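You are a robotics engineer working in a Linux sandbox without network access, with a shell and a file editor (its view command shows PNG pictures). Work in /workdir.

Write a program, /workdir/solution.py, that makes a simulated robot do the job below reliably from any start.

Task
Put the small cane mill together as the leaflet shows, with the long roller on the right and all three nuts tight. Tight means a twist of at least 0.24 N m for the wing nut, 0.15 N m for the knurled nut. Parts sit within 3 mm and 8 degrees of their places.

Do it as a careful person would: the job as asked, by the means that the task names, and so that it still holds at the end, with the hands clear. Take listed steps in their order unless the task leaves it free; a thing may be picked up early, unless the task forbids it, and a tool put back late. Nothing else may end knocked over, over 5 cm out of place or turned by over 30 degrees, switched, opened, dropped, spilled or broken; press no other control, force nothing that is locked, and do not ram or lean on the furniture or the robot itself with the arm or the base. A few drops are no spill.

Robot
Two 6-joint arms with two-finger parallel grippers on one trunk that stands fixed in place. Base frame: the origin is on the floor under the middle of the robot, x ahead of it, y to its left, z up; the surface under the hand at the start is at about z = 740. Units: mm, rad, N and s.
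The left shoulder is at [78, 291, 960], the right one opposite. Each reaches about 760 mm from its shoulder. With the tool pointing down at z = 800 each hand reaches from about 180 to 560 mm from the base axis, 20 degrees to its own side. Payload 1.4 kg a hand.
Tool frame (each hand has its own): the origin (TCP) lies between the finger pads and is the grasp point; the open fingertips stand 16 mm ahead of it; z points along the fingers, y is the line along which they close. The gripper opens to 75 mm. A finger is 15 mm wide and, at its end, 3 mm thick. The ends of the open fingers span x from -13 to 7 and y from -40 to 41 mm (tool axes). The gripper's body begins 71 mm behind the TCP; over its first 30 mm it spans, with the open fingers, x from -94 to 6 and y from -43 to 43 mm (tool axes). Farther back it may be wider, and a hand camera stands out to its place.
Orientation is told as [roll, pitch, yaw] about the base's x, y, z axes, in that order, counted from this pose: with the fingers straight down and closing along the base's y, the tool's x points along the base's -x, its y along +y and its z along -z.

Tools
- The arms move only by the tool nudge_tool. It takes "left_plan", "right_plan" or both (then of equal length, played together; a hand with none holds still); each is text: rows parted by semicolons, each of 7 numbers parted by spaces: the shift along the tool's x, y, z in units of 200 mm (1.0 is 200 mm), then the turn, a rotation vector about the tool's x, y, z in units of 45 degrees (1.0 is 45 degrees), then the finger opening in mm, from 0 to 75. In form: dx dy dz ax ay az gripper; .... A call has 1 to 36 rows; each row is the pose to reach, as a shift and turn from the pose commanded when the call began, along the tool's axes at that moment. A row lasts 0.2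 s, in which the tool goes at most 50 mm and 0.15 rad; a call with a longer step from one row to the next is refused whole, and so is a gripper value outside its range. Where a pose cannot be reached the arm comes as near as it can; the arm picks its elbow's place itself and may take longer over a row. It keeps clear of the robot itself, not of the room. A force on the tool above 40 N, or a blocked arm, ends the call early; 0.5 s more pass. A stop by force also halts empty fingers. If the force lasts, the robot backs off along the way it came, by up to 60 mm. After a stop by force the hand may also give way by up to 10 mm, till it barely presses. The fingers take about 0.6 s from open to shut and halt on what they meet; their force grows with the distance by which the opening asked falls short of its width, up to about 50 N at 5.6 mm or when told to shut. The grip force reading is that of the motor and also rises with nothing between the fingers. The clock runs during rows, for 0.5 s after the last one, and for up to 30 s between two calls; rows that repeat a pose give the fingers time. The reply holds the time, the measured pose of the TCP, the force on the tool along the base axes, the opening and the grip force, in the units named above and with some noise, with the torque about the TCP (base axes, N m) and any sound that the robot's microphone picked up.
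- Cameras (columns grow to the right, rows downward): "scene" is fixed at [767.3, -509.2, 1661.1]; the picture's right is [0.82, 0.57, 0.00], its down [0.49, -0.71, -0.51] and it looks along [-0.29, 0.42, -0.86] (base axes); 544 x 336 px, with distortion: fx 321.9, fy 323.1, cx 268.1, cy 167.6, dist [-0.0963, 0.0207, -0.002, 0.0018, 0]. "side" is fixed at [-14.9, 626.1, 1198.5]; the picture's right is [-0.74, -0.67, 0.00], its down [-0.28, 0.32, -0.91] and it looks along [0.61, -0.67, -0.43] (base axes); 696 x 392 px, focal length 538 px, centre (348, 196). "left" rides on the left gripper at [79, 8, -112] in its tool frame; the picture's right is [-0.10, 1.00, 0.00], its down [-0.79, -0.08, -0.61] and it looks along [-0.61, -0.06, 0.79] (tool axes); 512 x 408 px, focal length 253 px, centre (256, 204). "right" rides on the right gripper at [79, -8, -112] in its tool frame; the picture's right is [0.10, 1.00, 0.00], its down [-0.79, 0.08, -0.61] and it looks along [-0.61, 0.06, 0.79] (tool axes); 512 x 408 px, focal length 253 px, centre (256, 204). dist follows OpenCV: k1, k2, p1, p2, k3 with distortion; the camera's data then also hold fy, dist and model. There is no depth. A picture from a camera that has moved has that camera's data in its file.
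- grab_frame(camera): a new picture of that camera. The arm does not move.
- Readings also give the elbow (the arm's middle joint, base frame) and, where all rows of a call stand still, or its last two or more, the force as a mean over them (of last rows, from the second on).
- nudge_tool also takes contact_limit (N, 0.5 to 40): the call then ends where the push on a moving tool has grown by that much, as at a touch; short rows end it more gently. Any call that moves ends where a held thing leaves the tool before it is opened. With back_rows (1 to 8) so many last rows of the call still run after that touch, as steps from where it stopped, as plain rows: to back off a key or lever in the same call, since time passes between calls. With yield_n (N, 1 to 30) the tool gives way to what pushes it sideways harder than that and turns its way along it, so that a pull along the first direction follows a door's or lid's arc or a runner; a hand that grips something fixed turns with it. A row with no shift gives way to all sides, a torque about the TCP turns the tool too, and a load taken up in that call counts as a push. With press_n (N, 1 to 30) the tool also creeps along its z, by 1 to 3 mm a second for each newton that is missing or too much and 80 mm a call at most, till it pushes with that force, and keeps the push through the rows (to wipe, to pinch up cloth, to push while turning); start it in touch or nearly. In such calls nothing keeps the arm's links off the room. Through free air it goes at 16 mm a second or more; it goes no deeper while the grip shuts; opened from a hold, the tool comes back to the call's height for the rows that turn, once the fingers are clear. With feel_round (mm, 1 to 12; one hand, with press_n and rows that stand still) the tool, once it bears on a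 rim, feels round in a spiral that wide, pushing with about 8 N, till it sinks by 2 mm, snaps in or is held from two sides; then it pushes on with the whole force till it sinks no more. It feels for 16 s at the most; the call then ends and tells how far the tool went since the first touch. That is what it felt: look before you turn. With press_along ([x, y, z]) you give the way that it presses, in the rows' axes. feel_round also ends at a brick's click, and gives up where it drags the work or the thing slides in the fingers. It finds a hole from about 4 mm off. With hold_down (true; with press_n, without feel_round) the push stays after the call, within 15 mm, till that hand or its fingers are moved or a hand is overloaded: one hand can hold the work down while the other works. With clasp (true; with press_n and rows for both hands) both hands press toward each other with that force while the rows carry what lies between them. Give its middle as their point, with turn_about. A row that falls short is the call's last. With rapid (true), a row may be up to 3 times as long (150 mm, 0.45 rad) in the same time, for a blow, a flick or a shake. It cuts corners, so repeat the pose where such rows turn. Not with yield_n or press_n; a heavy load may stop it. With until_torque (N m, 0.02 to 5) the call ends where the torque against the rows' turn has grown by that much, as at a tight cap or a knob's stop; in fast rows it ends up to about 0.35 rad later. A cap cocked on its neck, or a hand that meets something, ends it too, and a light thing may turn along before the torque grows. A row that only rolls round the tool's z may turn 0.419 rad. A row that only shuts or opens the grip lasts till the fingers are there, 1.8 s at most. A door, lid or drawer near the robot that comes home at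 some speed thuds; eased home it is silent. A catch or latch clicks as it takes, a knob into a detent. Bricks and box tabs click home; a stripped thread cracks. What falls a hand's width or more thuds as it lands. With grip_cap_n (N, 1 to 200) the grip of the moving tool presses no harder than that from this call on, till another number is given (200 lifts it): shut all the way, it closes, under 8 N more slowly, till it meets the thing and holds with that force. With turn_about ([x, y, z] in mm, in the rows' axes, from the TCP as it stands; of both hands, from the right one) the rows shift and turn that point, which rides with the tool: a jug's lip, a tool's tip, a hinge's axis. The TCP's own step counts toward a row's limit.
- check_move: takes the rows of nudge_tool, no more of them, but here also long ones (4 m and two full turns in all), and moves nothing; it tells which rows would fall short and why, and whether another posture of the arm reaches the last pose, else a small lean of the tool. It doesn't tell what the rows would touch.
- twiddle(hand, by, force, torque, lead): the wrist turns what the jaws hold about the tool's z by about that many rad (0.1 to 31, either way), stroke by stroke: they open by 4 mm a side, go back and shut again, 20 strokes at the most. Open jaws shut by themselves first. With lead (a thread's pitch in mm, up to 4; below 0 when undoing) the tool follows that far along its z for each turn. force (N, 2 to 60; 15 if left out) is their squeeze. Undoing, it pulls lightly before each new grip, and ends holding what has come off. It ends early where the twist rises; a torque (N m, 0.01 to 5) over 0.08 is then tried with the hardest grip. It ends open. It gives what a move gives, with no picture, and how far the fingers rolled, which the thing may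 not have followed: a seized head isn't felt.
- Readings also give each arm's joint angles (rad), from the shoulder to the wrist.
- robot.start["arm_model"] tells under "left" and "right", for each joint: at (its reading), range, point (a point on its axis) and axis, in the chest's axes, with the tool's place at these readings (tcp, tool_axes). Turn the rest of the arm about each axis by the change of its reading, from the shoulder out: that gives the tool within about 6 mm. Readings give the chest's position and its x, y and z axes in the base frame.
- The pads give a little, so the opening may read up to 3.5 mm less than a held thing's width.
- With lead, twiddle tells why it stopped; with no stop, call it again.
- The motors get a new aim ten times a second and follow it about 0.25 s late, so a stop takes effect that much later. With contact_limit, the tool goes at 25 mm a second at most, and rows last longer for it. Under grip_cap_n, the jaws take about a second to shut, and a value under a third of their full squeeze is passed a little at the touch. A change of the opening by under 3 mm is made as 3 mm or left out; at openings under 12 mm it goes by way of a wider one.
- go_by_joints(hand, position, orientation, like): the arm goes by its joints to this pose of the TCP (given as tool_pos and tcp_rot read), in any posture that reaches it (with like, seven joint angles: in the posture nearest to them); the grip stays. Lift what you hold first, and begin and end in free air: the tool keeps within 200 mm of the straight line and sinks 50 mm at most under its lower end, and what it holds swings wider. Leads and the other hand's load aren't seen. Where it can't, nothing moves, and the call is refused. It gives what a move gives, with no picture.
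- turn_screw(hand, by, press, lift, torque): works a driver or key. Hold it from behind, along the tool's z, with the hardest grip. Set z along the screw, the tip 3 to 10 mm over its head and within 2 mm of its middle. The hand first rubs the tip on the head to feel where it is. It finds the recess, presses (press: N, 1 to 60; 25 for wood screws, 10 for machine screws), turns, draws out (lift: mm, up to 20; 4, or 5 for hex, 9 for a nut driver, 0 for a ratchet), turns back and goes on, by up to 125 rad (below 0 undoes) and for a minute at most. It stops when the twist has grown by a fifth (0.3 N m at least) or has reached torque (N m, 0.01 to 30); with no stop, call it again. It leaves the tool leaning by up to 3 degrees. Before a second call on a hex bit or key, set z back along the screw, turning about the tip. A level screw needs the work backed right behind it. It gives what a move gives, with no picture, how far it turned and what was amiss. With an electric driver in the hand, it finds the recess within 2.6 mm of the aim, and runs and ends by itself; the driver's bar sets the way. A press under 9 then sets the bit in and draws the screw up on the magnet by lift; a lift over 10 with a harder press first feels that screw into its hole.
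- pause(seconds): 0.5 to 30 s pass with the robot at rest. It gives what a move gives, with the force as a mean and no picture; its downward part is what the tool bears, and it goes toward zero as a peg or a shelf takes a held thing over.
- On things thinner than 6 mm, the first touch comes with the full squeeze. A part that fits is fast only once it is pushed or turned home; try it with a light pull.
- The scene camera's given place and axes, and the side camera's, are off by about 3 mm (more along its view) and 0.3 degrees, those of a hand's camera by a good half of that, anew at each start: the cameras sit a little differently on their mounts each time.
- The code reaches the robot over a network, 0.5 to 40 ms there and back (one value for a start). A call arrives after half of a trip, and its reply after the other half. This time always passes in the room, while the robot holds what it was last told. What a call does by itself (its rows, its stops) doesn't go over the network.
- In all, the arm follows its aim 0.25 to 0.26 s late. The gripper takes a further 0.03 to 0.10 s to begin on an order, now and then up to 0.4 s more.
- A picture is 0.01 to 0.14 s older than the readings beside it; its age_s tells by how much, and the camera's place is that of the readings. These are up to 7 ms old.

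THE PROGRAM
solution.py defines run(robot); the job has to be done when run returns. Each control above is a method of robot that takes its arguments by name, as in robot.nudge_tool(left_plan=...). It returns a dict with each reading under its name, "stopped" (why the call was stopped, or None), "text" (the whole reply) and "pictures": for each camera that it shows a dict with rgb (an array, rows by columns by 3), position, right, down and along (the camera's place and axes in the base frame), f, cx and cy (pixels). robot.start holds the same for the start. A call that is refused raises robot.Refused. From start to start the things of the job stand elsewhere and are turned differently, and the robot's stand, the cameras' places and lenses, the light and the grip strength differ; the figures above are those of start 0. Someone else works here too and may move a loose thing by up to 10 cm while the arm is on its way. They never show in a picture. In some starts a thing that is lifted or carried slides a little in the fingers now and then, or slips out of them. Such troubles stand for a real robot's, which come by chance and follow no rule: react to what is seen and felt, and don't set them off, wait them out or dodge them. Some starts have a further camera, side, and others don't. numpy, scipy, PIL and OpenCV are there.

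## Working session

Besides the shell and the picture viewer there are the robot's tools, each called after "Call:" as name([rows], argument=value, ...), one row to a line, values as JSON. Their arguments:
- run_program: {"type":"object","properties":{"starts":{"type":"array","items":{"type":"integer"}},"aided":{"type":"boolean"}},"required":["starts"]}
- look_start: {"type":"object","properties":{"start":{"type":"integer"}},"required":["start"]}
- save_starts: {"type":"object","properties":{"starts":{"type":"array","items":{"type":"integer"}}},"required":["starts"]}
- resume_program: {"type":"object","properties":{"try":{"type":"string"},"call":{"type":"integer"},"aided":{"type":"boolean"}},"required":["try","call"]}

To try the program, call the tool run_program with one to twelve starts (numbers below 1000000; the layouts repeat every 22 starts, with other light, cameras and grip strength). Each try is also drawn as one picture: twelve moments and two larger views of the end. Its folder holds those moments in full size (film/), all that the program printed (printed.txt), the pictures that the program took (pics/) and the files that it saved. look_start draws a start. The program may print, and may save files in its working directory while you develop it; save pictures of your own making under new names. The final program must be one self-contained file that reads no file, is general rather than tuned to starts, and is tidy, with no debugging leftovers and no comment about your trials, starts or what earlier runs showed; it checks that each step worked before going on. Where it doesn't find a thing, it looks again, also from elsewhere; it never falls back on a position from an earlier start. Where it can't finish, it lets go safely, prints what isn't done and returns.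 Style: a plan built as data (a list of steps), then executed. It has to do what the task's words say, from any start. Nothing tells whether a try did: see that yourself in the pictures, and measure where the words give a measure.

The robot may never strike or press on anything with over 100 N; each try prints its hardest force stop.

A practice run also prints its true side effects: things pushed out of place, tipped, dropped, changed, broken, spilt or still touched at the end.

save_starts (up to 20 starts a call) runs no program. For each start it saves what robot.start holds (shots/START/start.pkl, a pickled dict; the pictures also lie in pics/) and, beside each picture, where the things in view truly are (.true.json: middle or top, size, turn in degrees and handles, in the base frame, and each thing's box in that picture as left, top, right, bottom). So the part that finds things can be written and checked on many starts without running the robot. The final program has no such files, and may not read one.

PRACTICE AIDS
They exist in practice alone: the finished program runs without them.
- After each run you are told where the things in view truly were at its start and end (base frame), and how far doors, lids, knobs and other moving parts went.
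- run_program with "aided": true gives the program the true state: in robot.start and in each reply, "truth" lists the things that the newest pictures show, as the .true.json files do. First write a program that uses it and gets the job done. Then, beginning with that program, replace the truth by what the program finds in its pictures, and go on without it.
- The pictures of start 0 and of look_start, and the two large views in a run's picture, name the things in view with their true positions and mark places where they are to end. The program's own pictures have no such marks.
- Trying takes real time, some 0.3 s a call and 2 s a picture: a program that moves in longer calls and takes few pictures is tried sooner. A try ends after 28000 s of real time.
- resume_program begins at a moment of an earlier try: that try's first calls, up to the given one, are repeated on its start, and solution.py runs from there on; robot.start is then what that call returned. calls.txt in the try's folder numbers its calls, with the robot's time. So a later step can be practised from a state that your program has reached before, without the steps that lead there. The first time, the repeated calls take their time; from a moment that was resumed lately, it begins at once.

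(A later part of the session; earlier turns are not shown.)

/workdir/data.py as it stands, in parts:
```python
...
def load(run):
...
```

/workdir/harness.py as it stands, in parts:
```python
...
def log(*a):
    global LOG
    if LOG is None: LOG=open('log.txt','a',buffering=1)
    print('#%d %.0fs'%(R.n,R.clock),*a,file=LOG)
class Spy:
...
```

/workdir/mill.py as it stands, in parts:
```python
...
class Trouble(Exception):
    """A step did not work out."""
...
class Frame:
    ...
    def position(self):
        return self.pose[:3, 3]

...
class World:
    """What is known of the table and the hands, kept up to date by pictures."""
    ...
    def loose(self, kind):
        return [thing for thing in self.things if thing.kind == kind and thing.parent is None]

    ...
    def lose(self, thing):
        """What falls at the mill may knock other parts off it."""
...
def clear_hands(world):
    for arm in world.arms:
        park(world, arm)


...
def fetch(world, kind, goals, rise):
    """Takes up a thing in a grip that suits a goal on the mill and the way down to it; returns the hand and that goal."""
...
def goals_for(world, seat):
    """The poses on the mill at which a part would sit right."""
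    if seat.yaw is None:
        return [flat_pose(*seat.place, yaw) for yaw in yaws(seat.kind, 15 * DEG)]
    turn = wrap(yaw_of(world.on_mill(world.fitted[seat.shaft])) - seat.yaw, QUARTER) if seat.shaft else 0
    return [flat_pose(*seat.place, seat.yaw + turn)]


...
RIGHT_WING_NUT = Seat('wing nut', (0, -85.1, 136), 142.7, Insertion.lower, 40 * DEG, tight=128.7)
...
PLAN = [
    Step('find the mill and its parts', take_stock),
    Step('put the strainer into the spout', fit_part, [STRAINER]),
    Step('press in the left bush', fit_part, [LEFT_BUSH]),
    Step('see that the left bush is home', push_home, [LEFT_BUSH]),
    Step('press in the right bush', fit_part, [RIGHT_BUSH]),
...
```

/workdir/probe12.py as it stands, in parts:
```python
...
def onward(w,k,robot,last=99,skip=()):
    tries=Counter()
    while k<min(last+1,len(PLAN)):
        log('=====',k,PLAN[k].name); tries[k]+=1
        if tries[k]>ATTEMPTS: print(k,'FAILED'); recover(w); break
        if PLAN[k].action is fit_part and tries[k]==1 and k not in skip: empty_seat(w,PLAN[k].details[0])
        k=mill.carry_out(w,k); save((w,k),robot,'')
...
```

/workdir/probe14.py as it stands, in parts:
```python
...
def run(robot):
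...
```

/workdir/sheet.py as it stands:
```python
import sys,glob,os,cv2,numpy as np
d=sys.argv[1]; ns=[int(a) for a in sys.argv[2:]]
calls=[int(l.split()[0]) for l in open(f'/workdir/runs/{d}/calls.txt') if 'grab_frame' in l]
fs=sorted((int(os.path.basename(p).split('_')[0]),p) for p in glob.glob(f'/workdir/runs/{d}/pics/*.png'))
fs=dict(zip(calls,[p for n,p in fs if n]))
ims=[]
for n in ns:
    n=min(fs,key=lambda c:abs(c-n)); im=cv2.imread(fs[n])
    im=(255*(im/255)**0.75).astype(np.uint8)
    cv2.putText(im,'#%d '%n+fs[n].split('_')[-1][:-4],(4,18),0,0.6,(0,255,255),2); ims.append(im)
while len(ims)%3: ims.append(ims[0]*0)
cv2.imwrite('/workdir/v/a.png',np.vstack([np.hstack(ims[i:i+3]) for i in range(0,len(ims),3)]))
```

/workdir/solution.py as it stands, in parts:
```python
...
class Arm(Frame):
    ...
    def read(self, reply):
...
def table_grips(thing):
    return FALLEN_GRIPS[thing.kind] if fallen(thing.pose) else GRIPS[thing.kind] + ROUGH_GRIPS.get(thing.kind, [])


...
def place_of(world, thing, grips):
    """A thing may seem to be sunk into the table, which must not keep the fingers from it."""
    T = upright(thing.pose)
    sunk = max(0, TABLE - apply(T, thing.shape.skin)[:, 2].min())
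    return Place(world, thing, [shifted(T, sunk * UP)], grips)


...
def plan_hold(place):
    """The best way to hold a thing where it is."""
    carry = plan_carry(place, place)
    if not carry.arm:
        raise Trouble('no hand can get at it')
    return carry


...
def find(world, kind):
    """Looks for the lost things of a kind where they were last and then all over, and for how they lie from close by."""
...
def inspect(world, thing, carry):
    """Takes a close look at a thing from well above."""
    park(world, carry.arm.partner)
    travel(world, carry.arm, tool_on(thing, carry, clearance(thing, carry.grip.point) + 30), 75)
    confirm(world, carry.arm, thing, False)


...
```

```bash
cd /workdir; python3 - <<'E'
import subprocess,cv2,numpy as np,glob,os
def sh(d,*n):
    subprocess.run(['python3','sheet.py',d,*map(str,n)]); return cv2.imread('v/a.png')
def doubles(d):
    L=[l.split() for l in open(f'runs/{d}/calls.txt')]; g=[(int(l[0]),float(l[1])) for l in L if 'grab_frame' in l]
    fs=[p for n,p in sorted((int(os.path.basename(p).split('_')[0]),p) for p in glob.glob(f'runs/{d}/pics/*.png')) if n]
    s=[p.split('_')[-1] for p in fs]
    return [(g[i-1][0],g[i][0],g[i][1]) for i in range(len(g)-1) if g[i+1][0]==g[i][0]+1 and s[i]==s[i+1]],g
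D,g=doubles('082_start102'); print(D)
D=[d for d in D if 900<d[2]<1300]
a=sh('082_start102',D[0][0],D[0][1],D[0][1]+12,D[1][0],D[1][1],D[1][1]+12)
D,g=doubles('082_start98'); print(D)
b=sh('082_start98',g[-1][0],g[-3][0],g[-5][0])
cv2.imwrite('v/s102.png',np.vstack([a,b]))
E
```

```text
[(556, 560, 1026.6), (580, 583, 1070.4), (1207, 1211, 2272.5)]
[(23, 26, 36.2), (1192, 1196, 2302.9), (1197, 1204, 2317.5)]
```

View /workdir/v/s102.png

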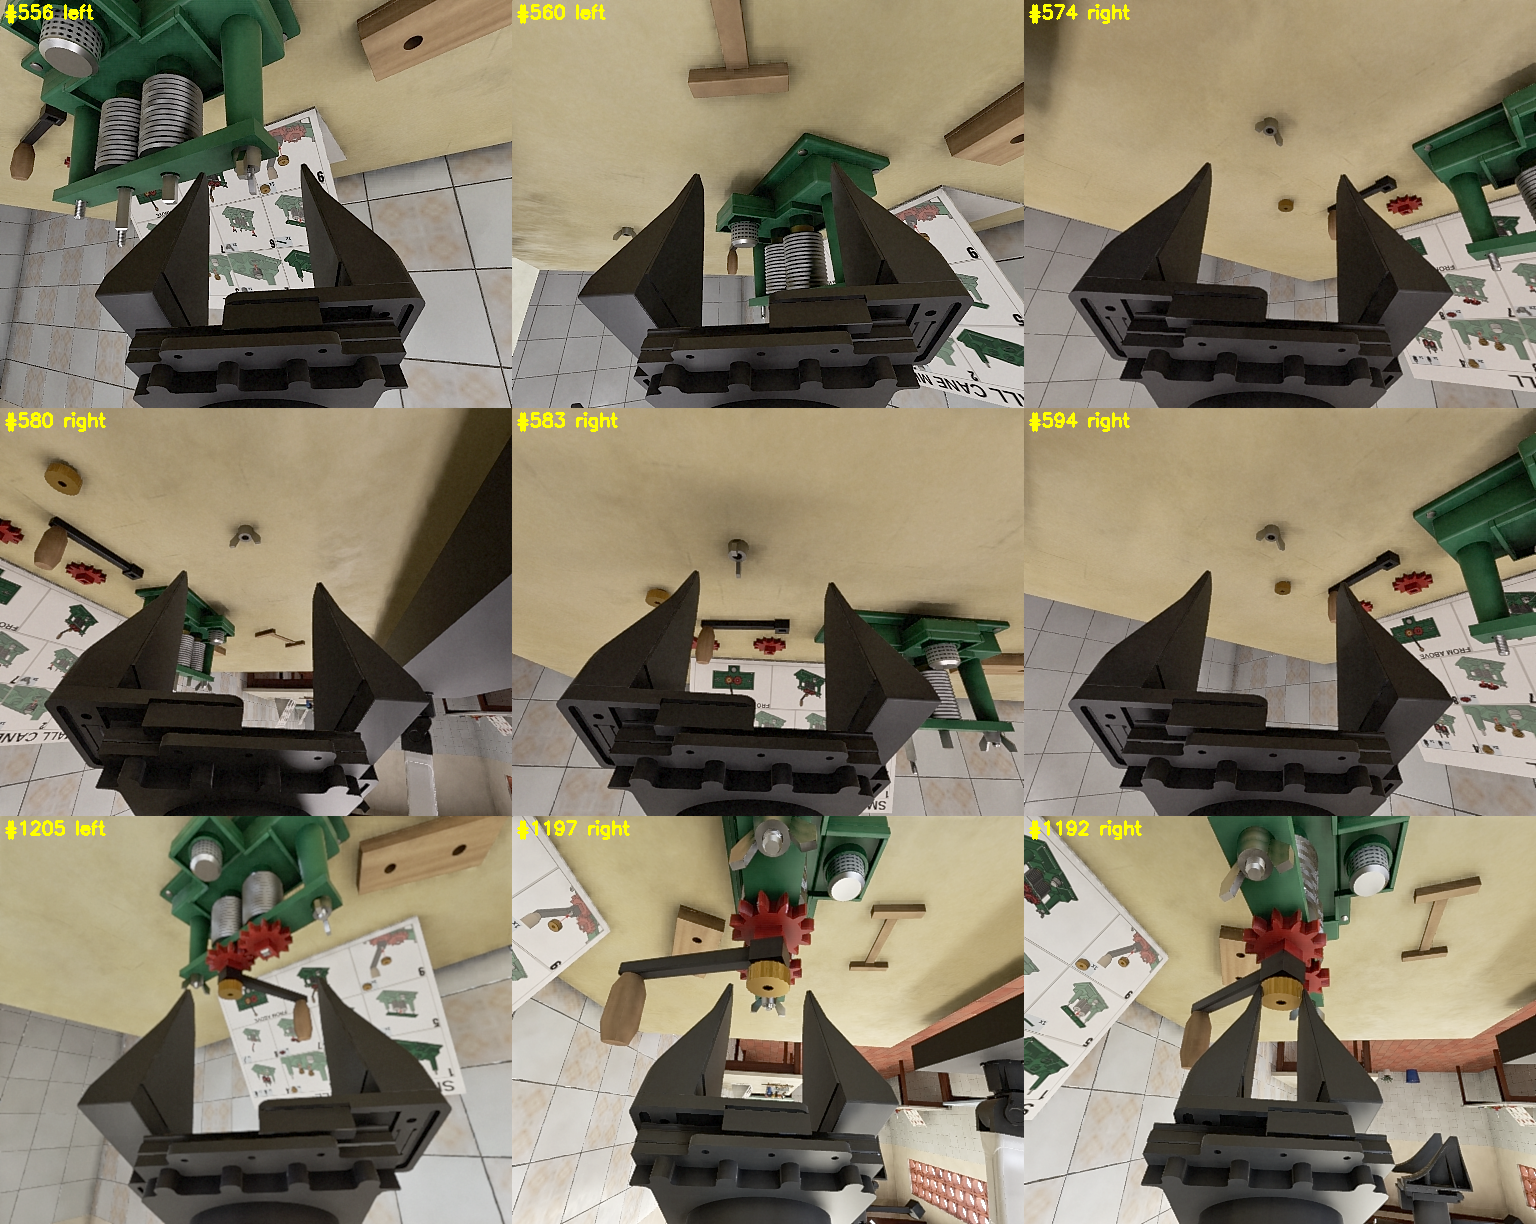

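```bash
cd /workdir && cat > probe15.py <<'E'
import sys; sys.path.insert(0,'/workdir')
from probe12 import *
def run(robot):
    harness.R=robot=Spy(robot,0)
    w=World(robot,[s.details[0].kind for s in PLAN if s.action is fit_part])
    onward(w,0,robot,0,range(20))
    def take(w,t,c): raise Trouble('would take')
    mill.take=take
    for n in range(6):
        near=[t for t in w.loose('wing nut') if np.linalg.norm(t.position[:2]-(367,-139))<25]
        for t in near: t.kind='wing nut_'
        try: mill.fetch(w,'wing nut',goals_for(w,RIGHT_WING_NUT),40)
        except Trouble as e: log('RESULT',e)
        for t in w.loose('wing nut'): w.lose(t)
        clear_hands(w)
E
grep -n "wing nut_\|strip('_')" harness.py | head -3; sed -n "$(grep -n '    def shoot' mill.py | cut -d: -f1),+16p" mill.py; sed -n "$(grep -n 'def contrast' mill.py | cut -d: -f1),$(grep -n '^def strain(' mill.py | cut -d: -f1)p" mill.py; grep -n "^def take_stock" -A10 mill.py
```

```text
47:    c=[x for x in (w.robot.truth or []) if NAMES.get(x['name'])==t.kind.strip('_')]
    def shoot(self, arm, but=None):
        """A new picture from this arm's camera, placed by the fingers and the standing things that it shows."""
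        arm.catch_up()
        picture = Picture(self.robot.grab_frame(camera=arm.side)['pictures'][arm.side], arm.camera)
        if not arm.held:
            for finger in arm.fingers:
                self.sight(picture, finger)
        self.refresh(picture)
        for thing in self.things:
            if thing is not but and not isinstance(thing.parent, Arm):
                self.share_shown(picture, thing, self.sight(picture, thing))
        return picture

    def refresh(self, picture):
        picture.fix()
        picture.hands = [(part.shape, part.pose) for arm in self.arms for part in arm.parts
                         if part.kind != 'camera' or arm.camera is not picture.camera]
        def contrast(spots):
            return vote(spots, 0, core) > np.maximum(vote(spots, 0, ring) + 0.4, 0)

        spots = np.vstack([part[contrast(part)] for part in np.array_split(bench(max(3, shape.radius / 25)), 4)])[:20000]
        if not len(spots):
            return
        turns = yaws(kind, 8 / girth, lie)
        scores = np.array([vote(spots, yaw, probes) for yaw in turns])
        best, turn = scores.max(0) - 0.3 * (vote(spots, 0, ring) + 0.8), turns[scores.argmax(0)]
        for _ in range(7):
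            k = best.argmax()
            if best[k] > 0.15:
                yield best[k], flat_pose(*spots[k], turn[k]) @ lie
            best[np.linalg.norm(spots - spots[k], axis=1) < 1.3 * girth] = -1

    def find_mill(self, picture):
        """Looks for the mill's base, either way round; it then tells every later picture where its camera is."""
        def fit_from(guess):
            self.mill.put(None, guess, standing(self.mill.shape, guess, 25, 0.15))
            return self.match(picture, self.mill, widest=8)

        for _, guess in itertools.islice(self.votes('mill', np.eye(4), [picture], self.charts([picture])), 2):
            fit = fit_from(max(guess, guess @ flat_pose(yaw=np.pi), key=lambda T: quality(fit_from(T))))
            if fit and fit.share > STANCES['mill'].share:
                self.learn(picture, self.mill, fit)
                self.things.append(self.mill)
                return True
        return False

    def judge(self, kind, vote, guess, pictures):
        """Fits a thing of this kind near the guess in the clearest pictures; None if it is not there."""
        shape, heart = SHAPES[kind], apply(guess, SHAPES[kind].heart)
        if any(thing.shape.depth(apply(inverse(thing.pose), [heart])) < 0 for thing in self.things):
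            return None

        def fit_near(fitter, T, position, yaw):
            root = standing(shape, T, position, yaw)
            return fitter.fit(T, root @ root.T)

        fitters = [self.fitter(picture, shape) for picture in pictures]
        fitters.sort(key=lambda fitter: -len(fitter.visible(guess)[0]) / np.linalg.norm(fitter.picture.eye - heart))
        turns, play = (yaws(kind, 15 * DEG, guess), 0.12) if shape.girth < 40 else ([0], 0.05)
        spread = 3.5 + fallen(guess) * shape.radius / 12
        best = best_fit(fit_near(fitters[0], swung(guess, heart, turn), spread, play) for turn in turns)
        if not best:
            return None
        fits = [best, *filter(None, (fit_near(fitter, best.pose, 2, 0.05) for fitter in fitters[1:3]))]
        counts = [fit.count for fit in fits]
        share, telltale = np.average([(fit.share, fit.telltale) for fit in fits], 0, counts)
        merit = share * sum(counts) / (sum(counts) + 30) + (telltale + vote) / 2 - 0.05 * fallen(guess)
        return Find(merit, upright(best.pose)) if share > STANCES[kind].share else None

    def search(self, pictures):
        """Looks for the lost things in the pictures, the big ones first; those seen before may have fallen over."""
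        for kinds in LOOKALIKES:
            wanted, sites = [thing for thing in self.lost if thing.kind in kinds], []
            charts = wanted and self.charts(pictures)
            for kind in sorted({thing.kind for thing in wanted}):
                shape, seen = SHAPES[kind], any(thing.kind == kind and thing.position.any() for thing in wanted)
                finds = (self.judge(kind, *candidate, pictures)
                         for lie in lies(kind, seen) for candidate in self.votes(kind, lie, pictures, charts))
                for find in sorted(filter(None, finds), key=lambda find: -find.merit):
                    near = (site for site in sites for other in site.values()
                            if np.linalg.norm(apply(find.pose - other.pose, shape.heart)[:2]) < 1.4 * shape.girth)
                    site = next(near, {})
                    sites += [site] * (not site)
                    site.setdefault(kind, find)
            merits = [[site[thing.kind].merit if thing.kind in site else 0 for site in sites] for thing in wanted]
            for row, column in zip(*linear_sum_assignment(merits, maximize=True)) if sites else ():
                if merits[row][column]:
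                    self.stand(wanted[row], sites[column][wanted[row].kind].pose)
                    self.add_stand(wanted[row])

    def add_stand(self, thing):
        """At first the plate lies on a rest and the two rollers stand in a block."""
        rollers = [roller.position for roller in self.loose('long roller') + self.loose('short roller')]
        if thing.kind == 'plate' and thing.position[2] > TABLE + 6 and self.rest not in self.things:
            self.stand(self.rest, shifted(thing.pose, -12 * UP))
        elif len(rollers) == 2 and self.block not in self.things:
            middle, (dx, dy, _) = np.mean(rollers, 0), rollers[1] - rollers[0]
            self.stand(self.block, flat_pose(*middle[:2], TABLE, np.arctan2(dy, dx)))


# ------------------------------------------------------------------------------------ routes

def grip_pose(point, heading, tilt):
    """The tool's pose with the middle of its fingertips at this point."""
    R = tool_axes(heading, tilt)
    return pose(point - R @ NIB, R)


def bearing(arm, point):
    return np.arctan2(*(point - arm.linkage.foot)[1::-1])


def strain(arm, T):
2401:def take_stock(world):
2402-    for arm in world.arms:
2403-        arm.jump(arm.posture(parking(arm)))
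2404-    for views in VIEWS + VIEWS[:1]:
2405-        if world.lost:
2406-            survey(world, views)
2407-    if not world.things:
2408-        raise Trouble('the mill is nowhere to be seen')
2409-
2410-
2411-def withdraw(world, arm):
```

```bash
cd /workdir && cat > probe15.py <<'E'
import sys; sys.path.insert(0,'/workdir')
from probe12 import *
def run(robot):
    harness.R=robot=Spy(robot,0)
    w=World(robot,[s.details[0].kind for s in PLAN if s.action is fit_part])
    onward(w,0,robot,0,range(20))
    for n in range(4):
        for t in w.loose('wing nut'):
            try: mill.inspect(w,t,plan_hold(place_of(w,t,table_grips(t)))); log('RESULT ok')
            except Trouble as e: log('RESULT',e)
        for t in w.loose('wing nut'): w.lose(t)
        clear_hands(w); mill.find(w,'wing nut')
    clear_hands(w)
E
cp probe15.py solution.py
```

```text
(no output)
```

Call:
run_program(starts=[102], aided=true)

```text
start 102: the program ran to its end; ended at 276 s after 149 calls; force stops 0; side effects: none; picture: runs/085_start102/film.png
truly, at the start (base frame, mm): brass bush middle [482.0, 122.0, 750.0], turned -105.0 degrees; short roller middle [621.0, 215.0, 799.0], turned -81.0 degrees; mill gear middle [618.0, -230.0, 749.0], turned -93.0 degrees; brass bush middle [516.0, 188.0, 750.0], turned -69.0 degrees; long roller middle [632.0, 144.0, 811.0], turned -81.0 degrees; mill gear middle [636.0, -341.0, 749.0], turned -91.0 degrees; bridge plate middle [389.0, 147.0, 757.0], turned -61.0 degrees; mill crank middle [544.0, -273.0, 770.0], turned -82.0 degrees; drain strainer middle [535.0, 263.0, 755.0], turned -110.0 degrees; wing nut middle [367.0, -139.0, 750.0], turned 3.0 degrees; wing nut middle [348.0, -260.0, 750.0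], turned 1.0 degrees; knurled nut middle [483.0, -371.0, 747.0], turned -60.0 degrees; bridge rest middle [389.0, 147.0, 746.0], turned -61.0 degrees; cane mill leaflet middle [801.0, -160.0, 873.0], turned -87.0 degrees; drilled block middle [627.0, 179.0, 751.0], turned -81.0 degrees
truly, at the end (base frame, mm): brass bush middle [482.0, 122.0, 750.0], turned -105.0 degrees; short roller middle [621.0, 215.0, 799.0], turned -81.0 degrees; mill gear middle [618.0, -230.0, 749.0], turned -93.0 degrees; brass bush middle [516.0, 188.0, 750.0], turned -69.0 degrees; long roller middle [632.0, 144.0, 811.0], turned -81.0 degrees; mill gear middle [636.0, -341.0, 749.0], turned -91.0 degrees; bridge plate middle [389.0, 147.0, 757.0], turned -61.0 degrees; mill crank middle [544.0, -273.0, 770.0], turned -82.0 degrees; drain strainer middle [535.0, 263.0, 755.0], turned -110.0 degrees; wing nut middle [367.0, -139.0, 750.0], turned 3.0 degrees; wing nut middle [348.0, -260.0, 750.0], turned 1.0 degrees; knurled nut middle [483.0, -371.0, 747.0], turned -60.0 degrees; bridge rest middle [389.0, 147.0, 746.0], turned -61.0 degrees
```

```bash
cd /workdir && cp old/mill082.py solution.py && grep -E "found wing|found str|RESULT|look . wing|still lost \['" runs/085_start102/log.txt | cut -c1-150 | head -60
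```

```text
#23 27s found strainer [536. 259. 754.] yaw -1 lean 0 dir 0 off 4 | err [ 0.7 -3.6  0. ] tilt 0 yaw -110.0
#23 27s found wing nut [ 361. -141.  745.] yaw 2 lean 0 dir 0 off 6 | err [-5.5 -1.8 -0. ] tilt 0 yaw 3.0
#23 27s found wing nut [ 341. -262.  745.] yaw 1 lean 0 dir 0 off 8 | err [-7.4 -2.3  0. ] tilt 0 yaw 1.0
#29 40s look r wing nut uns OK 0.70/156 mill 0.59 [-169.1  -89.4   -0.2] lean 0.5 yaw 3 | err [-5.7 -2.3  0. ] tilt 0 yaw 3.0
#29 40s RESULT ok
#32 44s look r wing nut uns OK 0.71/157 mill 0.63 [-187.6 -211.     0.3] lean 0.3 yaw 1 | err [-6.6 -2.6  0.1] tilt 0 yaw 1.0
#32 44s RESULT ok
#38 53s found wing nut [ 341. -262.  745.] yaw 0 lean 0 dir 0 off 8 | err [-7.2 -2.2 -0. ] tilt 0 yaw 1.0
#38 53s found wing nut [ 361. -141.  745.] yaw -179 lean 0 dir -0 off 6 | err [-6.  -2.3 -0. ] tilt 0 yaw 3.0
#47 71s found wing nut [ 341. -263.  745.] yaw -0 lean 0 dir 0 off 8 | err [-7.3 -2.6  0. ] tilt 0 yaw 1.0
#56 91s found wing nut [ 361. -142.  745.] yaw 3 lean 0 dir 0 off 7 | err [-6.1 -2.6  0. ] tilt 0 yaw 3.0
#59 100s look r wing nut uns OK 0.69/163 mill 0.62 [-187.6 -211.4    0.1] lean 0.5 yaw 1 | err [-7.2 -3.   0.2] tilt 0 yaw 1.0
#59 100s RESULT ok
#62 104s look r wing nut uns OK 0.68/159 mill 0.63 [-169.1  -89.5   -0.1] lean 0.5 yaw 3 | err [-6.1 -2.4  0.1] tilt 0 yaw 3.0
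#62 104s RESULT ok
#68 112s found wing nut [ 341. -263.  745.] yaw -0 lean 0 dir 0 off 8 | err [-7.4 -2.7  0. ] tilt 0 yaw 1.0
#68 112s found wing nut [ 361. -141.  745.] yaw 3 lean 0 dir 0 off 7 | err [-6.1 -2.3  0. ] tilt 0 yaw 3.0
#77 129s found wing nut [ 340. -263.  745.] yaw 1 lean 0 dir 0 off 8 | err [-7.6 -2.8  0. ] tilt 0 yaw 1.0
#86 149s found wing nut [ 361. -142.  745.] yaw 2 lean 0 dir 0 off 7 | err [-6.3 -2.7  0. ] tilt 0 yaw 3.0
#89 158s look r wing nut uns OK 0.69/159 mill 0.60 [-187.5 -211.4    0.1] lean 0.4 yaw 1 | err [-7.4 -3.1  0.1] tilt 0 yaw 1.0
#89 158s RESULT ok
#92 161s look r wing nut uns OK 0.69/159 mill 0.61 [-169.1  -89.5   -0.1] lean 0.5 yaw 3 | err [-6.3 -2.5  0.1] tilt 0 yaw 3.0
#92 161s RESULT ok
#98 170s found wing nut [ 361. -142.  745.] yaw 2 lean 0 dir 0 off 7 | err [-6.3 -2.5 -0. ] tilt 0 yaw 3.0
#98 170s found wing nut [ 340. -263.  745.] yaw 178 lean 0 dir 0 off 8 | err [-7.6 -2.9 -0. ] tilt 0 yaw 1.0
#107 186s found wing nut [ 361. -142.  745.] yaw 3 lean 0 dir 0 off 7 | err [-6.2 -2.7  0. ] tilt 0 yaw 3.0
#116 207s found wing nut [ 340. -263.  745.] yaw -0 lean 0 dir 0 off 8 | err [-7.7 -2.9  0. ] tilt 0 yaw 1.0
#119 216s look r wing nut uns OK 0.66/160 mill 0.61 [-169.2  -89.4   -0.2] lean 0.5 yaw 3 | err [-6.4 -2.5  0. ] tilt 0 yaw 3.0
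#119 216s RESULT ok
#122 220s look r wing nut uns OK 0.70/157 mill 0.63 [-187.7 -211.3   -0. ] lean 0.3 yaw 1 | err [-7.5 -3.1  0.1] tilt 0 yaw 1.0
#122 220s RESULT ok
#128 229s found wing nut [ 340. -263.  745.] yaw 180 lean 0 dir 0 off 8 | err [-7.7 -2.9 -0. ] tilt 0 yaw 1.0
#128 229s found wing nut [ 361. -142.  745.] yaw 2 lean 0 dir 0 off 7 | err [-6.4 -2.7  0. ] tilt 0 yaw 3.0
#137 247s found wing nut [ 340. -263.  745.] yaw 0 lean 0 dir 0 off 8 | err [-7.8 -3.   0. ] tilt 0 yaw 1.0
#146 267s found wing nut [ 361. -142.  745.] yaw 3 lean 0 dir 0 off 7 | err [-6.3 -2.9  0. ] tilt 0 yaw 3.0
```

```bash
cd /workdir && cat > where.py <<'E'
import sys,glob,os,json,numpy as np
d=sys.argv[1]; lo,hi=map(int,sys.argv[2:4])
g=[(int(l.split()[0]),float(l.split()[1])) for l in open(f'runs/{d}/calls.txt') if 'grab_frame' in l]
fs=[p for n,p in sorted((int(os.path.basename(p).split('_')[0]),p) for p in glob.glob(f'runs/{d}/pics/*.png')) if n]
for (n,t),p in zip(g,fs):
    if lo<=n<=hi:
        c=json.load(open(p[:-3]+'json')); tip=np.array(c['position'])+149*np.array(c['along'])-17*np.array(c['down'])
        print('%d%s %.0fs %s'%(n,p.split('_')[-1][0],t,tip.round().astype(int)),end=' | ')
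print()
E
python3 where.py 082_start102 545 615; python3 where.py 082_start102 0 30; python3 where.py 082_start102 330 380; sed -n "$(grep -n '^def revisit' mill.py | cut -d: -f1),+40p" mill.py | head -60
```

```text
546l 1006s [538  38 872] | 554l 1017s [540  37 874] | 556l 1019s [541  39 880] | 560l 1027s [441  89 801] | 561l 1027s [442  89 801] | 568l 1040s [379 116 943] | 574r 1052s [ 300 -182  871] | 577r 1056s [ 339 -252  866] | 580r 1062s [ 306 -363  870] | 583r 1070s [ 350 -256  817] | 584r 1071s [ 350 -256  817] | 591r 1080s [ 304 -258  946] | 594r 1087s [ 339 -180  872] | 597r 1092s [ 384 -276  867] | 600r 1097s [ 342 -380  870] | 603r 1105s [ 395 -280  819] | 606r 1108s [ 391 -278  787] | 609r 1113s [ 395 -278  755] | 611r 1116s [ 395 -281  753] | 613r 1119s [ 395 -279  755] | 615r 1120s [ 395 -279  755] | 
5r 6s [ 407 -116  946] | 8r 10s [ 398 -323  948] | 11r 13s [ 508 -298  952] | 17l 22s [404 115 944] | 20l 25s [389 295 947] | 23l 28s [493 235 943] | 26l 37s [532 264 814] | 29l 40s [532 266 779] | 
334l 539s [ 371 -138  813] | 337l 542s [ 367 -135  782] | 340l 547s [ 369 -140  753] | 342l 550s [ 371 -139  753] | 344l 554s [ 371 -138  752] | 346l 555s [ 371 -138  752] | 348l 558s [ 370 -137  782] | 351l 565s [537  38 914] | 355l 574s [539  38 898] | 356r 575s [519 -45 943] | 359l 581s [540  37 891] | 360r 581s [520 -44 944] | 365l 587s [538  36 882] | 366r 587s [520 -44 944] | 369l 592s [539  37 913] | 370r 592s [520 -44 945] | 376l 603s [539  36 925] | 379l 612s [538  37 880] | 
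def revisit(world, thing):
    """Looks at a fitted part from either side; it is lost if it is in plain view and does not show."""
    thing.misses, missed = 0, False
    for arm in world.arms:
        park(world, arm.partner)
        if overlook(world, arm, apply(thing.pose, thing.shape.heart), 0, 110):
            for settled in (True, False):
                share = world.look(arm, thing, settled)
                if share > 0.8 * STANCES[thing.kind].share:
                    return
                missed = missed or share or thing.misses
                world.belief.loosen(thing.slot, np.array([0, 0, 0, 2, 2, 0]) * wobble(world, thing))
    if missed:
        print(f'  the {thing.kind} is not in its seat')
        world.lose(thing)


def covered(world, seat):
    """Tells whether another part lies over this seat."""
    axis = apply(world.mill.pose, [seat.place, seat.place + 500 * UP])
    above = [thing for other, thing in world.fitted.items() if other.place[2] > seat.place[2]]
    return any(thing.shape.hides(ends[:1], ends[1]) for thing in above for ends in [apply(inverse(thing.pose), axis)])


def review(world, everything=False):
    """Revisits the parts that the last pictures have missed, from the top down; mostly just those that lie open."""
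    def doubtful():
        return [thing for seat, thing in world.fitted.items()
                if thing.misses >= world.MISSING and thing not in visited and (everything or not covered(world, seat))]

    visited = []
    while doubtful():
        visited.append(max(doubtful(), key=lambda thing: thing.seat.place[2]))
        revisit(world, visited[-1])
    if visited:
        clear_hands(world)


def fit_part(world, seat):
    if seat not in world.fitted:
        if covered(world, seat):
```

```bash
cd /workdir && cmp solution.py old/mill082.py && echo same && wc solution.py && python3 -c "import ast;ast.parse(open('solution.py').read());print('ok')" && grep -nE "open\(|np\.load|pickle|imwrite|imread|truth|\.save\(" solution.py | head -20; grep -niE "#.*(start [0-9]|run [0-9]|trial|debug|todo)" solution.py | head; sed -n 1,40p solution.py; tail -80 solution.py
```

```text
same
  2519  14364 118060 solution.py
ok
"""Assemble the small cane mill with two soft arms and their hand cameras.

The arms' readings are several millimetres and degrees off, so everything is placed by sight:
edge models of the mill, its parts and the fingers are fitted to the hand cameras' pictures, and
one Kalman filter holds where the things and the hands are.  The job itself is the list PLAN at
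the end of this file.  Units are mm, rad, N and s; torques are in N m.
"""
import functools
import heapq
import itertools
from collections import Counter, namedtuple

import cv2
import numpy as np
from scipy.optimize import linear_sum_assignment
from scipy.spatial import ConvexHull
from scipy.spatial.distance import cdist
from scipy.spatial.transform import Rotation

TABLE = 740.0
UP = np.array([0.0, 0.0, 1.0])
FINGERS_DOWN = np.diag([-1.0, 1.0, -1.0])
NIB = np.array([1.5, 0, 15.8])
SHOULDER = np.eye(6)[1]
QUARTER = np.pi / 2
DEG = np.pi / 180


class Trouble(Exception):
    """A step did not work out."""


# ---------------------------------------------------------------------------------- geometry

def rot(vector):
    return cv2.Rodrigues(np.array(vector, float))[0]


def rotvec(R):
    return Rotation.from_matrix(R[:3, :3]).as_rotvec()
LEFT_BUSH = Seat('bush', (0, 24, 40.6), 51.3, Insertion.press)
RIGHT_BUSH = Seat('bush', (0, -24, 40.6), 51.3, Insertion.press)
SHORT_ROLLER = Seat('short roller', (0, 24, 47), 61, Insertion.land, -30 * DEG)
LONG_ROLLER = Seat('long roller', (0, -24, 47), 61, Insertion.land, 45 * DEG)
PLATE = Seat('plate', (0, 0, 118.2), 174, Insertion.lower, QUARTER)
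LEFT_WING_NUT = Seat('wing nut', (0, 85.1, 136), 142.7, Insertion.lower, 5 * DEG, tight=128.7)
RIGHT_WING_NUT = Seat('wing nut', (0, -85.1, 136), 142.7, Insertion.lower, 40 * DEG, tight=128.7)
LEFT_GEAR = Seat('gear', (0, 24, 130.4), 149, Insertion.lower, SHORT_ROLLER.yaw, SHORT_ROLLER)
RIGHT_GEAR = Seat('gear', (0, -24, 130.4), 174, Insertion.lower, LONG_ROLLER.yaw, LONG_ROLLER)
CRANK = Seat('crank', (0, -24, 149.4), 174, Insertion.lower, LONG_ROLLER.yaw, LONG_ROLLER)
KNURLED_NUT = Seat('knurled nut', (0, -24, 169), 174, Insertion.lower, tight=162.8)

# The torques are wrist readings, which include about 0.17 N m of the joints' own friction.
Step = namedtuple('Step', 'name action details', defaults=[()])
PLAN = [
    Step('find the mill and its parts', take_stock),
    Step('put the strainer into the spout', fit_part, [STRAINER]),
    Step('press in the left bush', fit_part, [LEFT_BUSH]),
    Step('see that the left bush is home', push_home, [LEFT_BUSH]),
    Step('press in the right bush', fit_part, [RIGHT_BUSH]),
    Step('see that the right bush is home', push_home, [RIGHT_BUSH]),
    Step('stand the short roller on the left', fit_part, [SHORT_ROLLER]),
    Step('see that the short roller is upright', straighten, [SHORT_ROLLER]),
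    Step('stand the long roller on the right', fit_part, [LONG_ROLLER]),
    Step('see that the long roller is upright', straighten, [LONG_ROLLER]),
    Step('see that the short roller is still upright', straighten, [SHORT_ROLLER]),
    Step('lay the bridge plate on', fit_part, [PLATE]),
    Step('put the left wing nut on', fit_part, [LEFT_WING_NUT]),
    Step('tighten the left wing nut', tighten, [LEFT_WING_NUT, 0.7]),
    Step('put the right wing nut on', fit_part, [RIGHT_WING_NUT]),
    Step('tighten the right wing nut', tighten, [RIGHT_WING_NUT, 0.7]),
    Step('put the left gear on', fit_part, [LEFT_GEAR]),
    Step('put the right gear on', fit_part, [RIGHT_GEAR]),
    Step('put the crank on', fit_part, [CRANK]),
    Step('put the knurled nut on', fit_part, [KNURLED_NUT]),
    Step('hold the crank and tighten the knurled nut', clamp_crank, [CRANK, KNURLED_NUT, 0.58]),
    Step('turn the crank as the leaflet shows it', turn_crank, [CRANK, KNURLED_NUT, 15 * DEG]),
    Step('see that every part is still in its seat', review, [True]),
    Step('take the hands away', clear_hands),
]
ATTEMPTS = 6


def attempt(world, action, *details):
    """Tells whether the action went through."""
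    try:
        action(world, *details)
        return True
    except (Trouble, world.robot.Refused, np.linalg.LinAlgError) as trouble:
        print(f'  {trouble}')
        return False


def carry_out(world, number):
    """Tries a step once; returns the number of the step that is due then, which is an earlier one if its part has come off."""
    step = PLAN[number]
    if attempt(world, step.action, *step.details):
        world.tried, number = [], number + 1
    elif not recover(world):
        raise Trouble('the hands do not come free')
    if not attempt(world, review):
        recover(world)
    undone = (k for k, step in enumerate(PLAN[:number]) if step.action is fit_part and step.details[0] not in world.fitted)
    return next(undone, number)


def run(robot):
    world = World(robot, [step.details[0].kind for step in PLAN if step.action is fit_part])
    number, tries = 0, Counter()
    try:
        while number < len(PLAN):
            tries[number] += 1
            if tries[number] > ATTEMPTS:
                raise Trouble('this step keeps failing')
            print(PLAN[number].name)
            number = carry_out(world, number)
        print('The mill is put together.')
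    except Trouble as trouble:
        recover(world)
        print(f'Giving up, as {trouble}. Not done: ' + '; '.join(step.name for step in PLAN[number:]))
```

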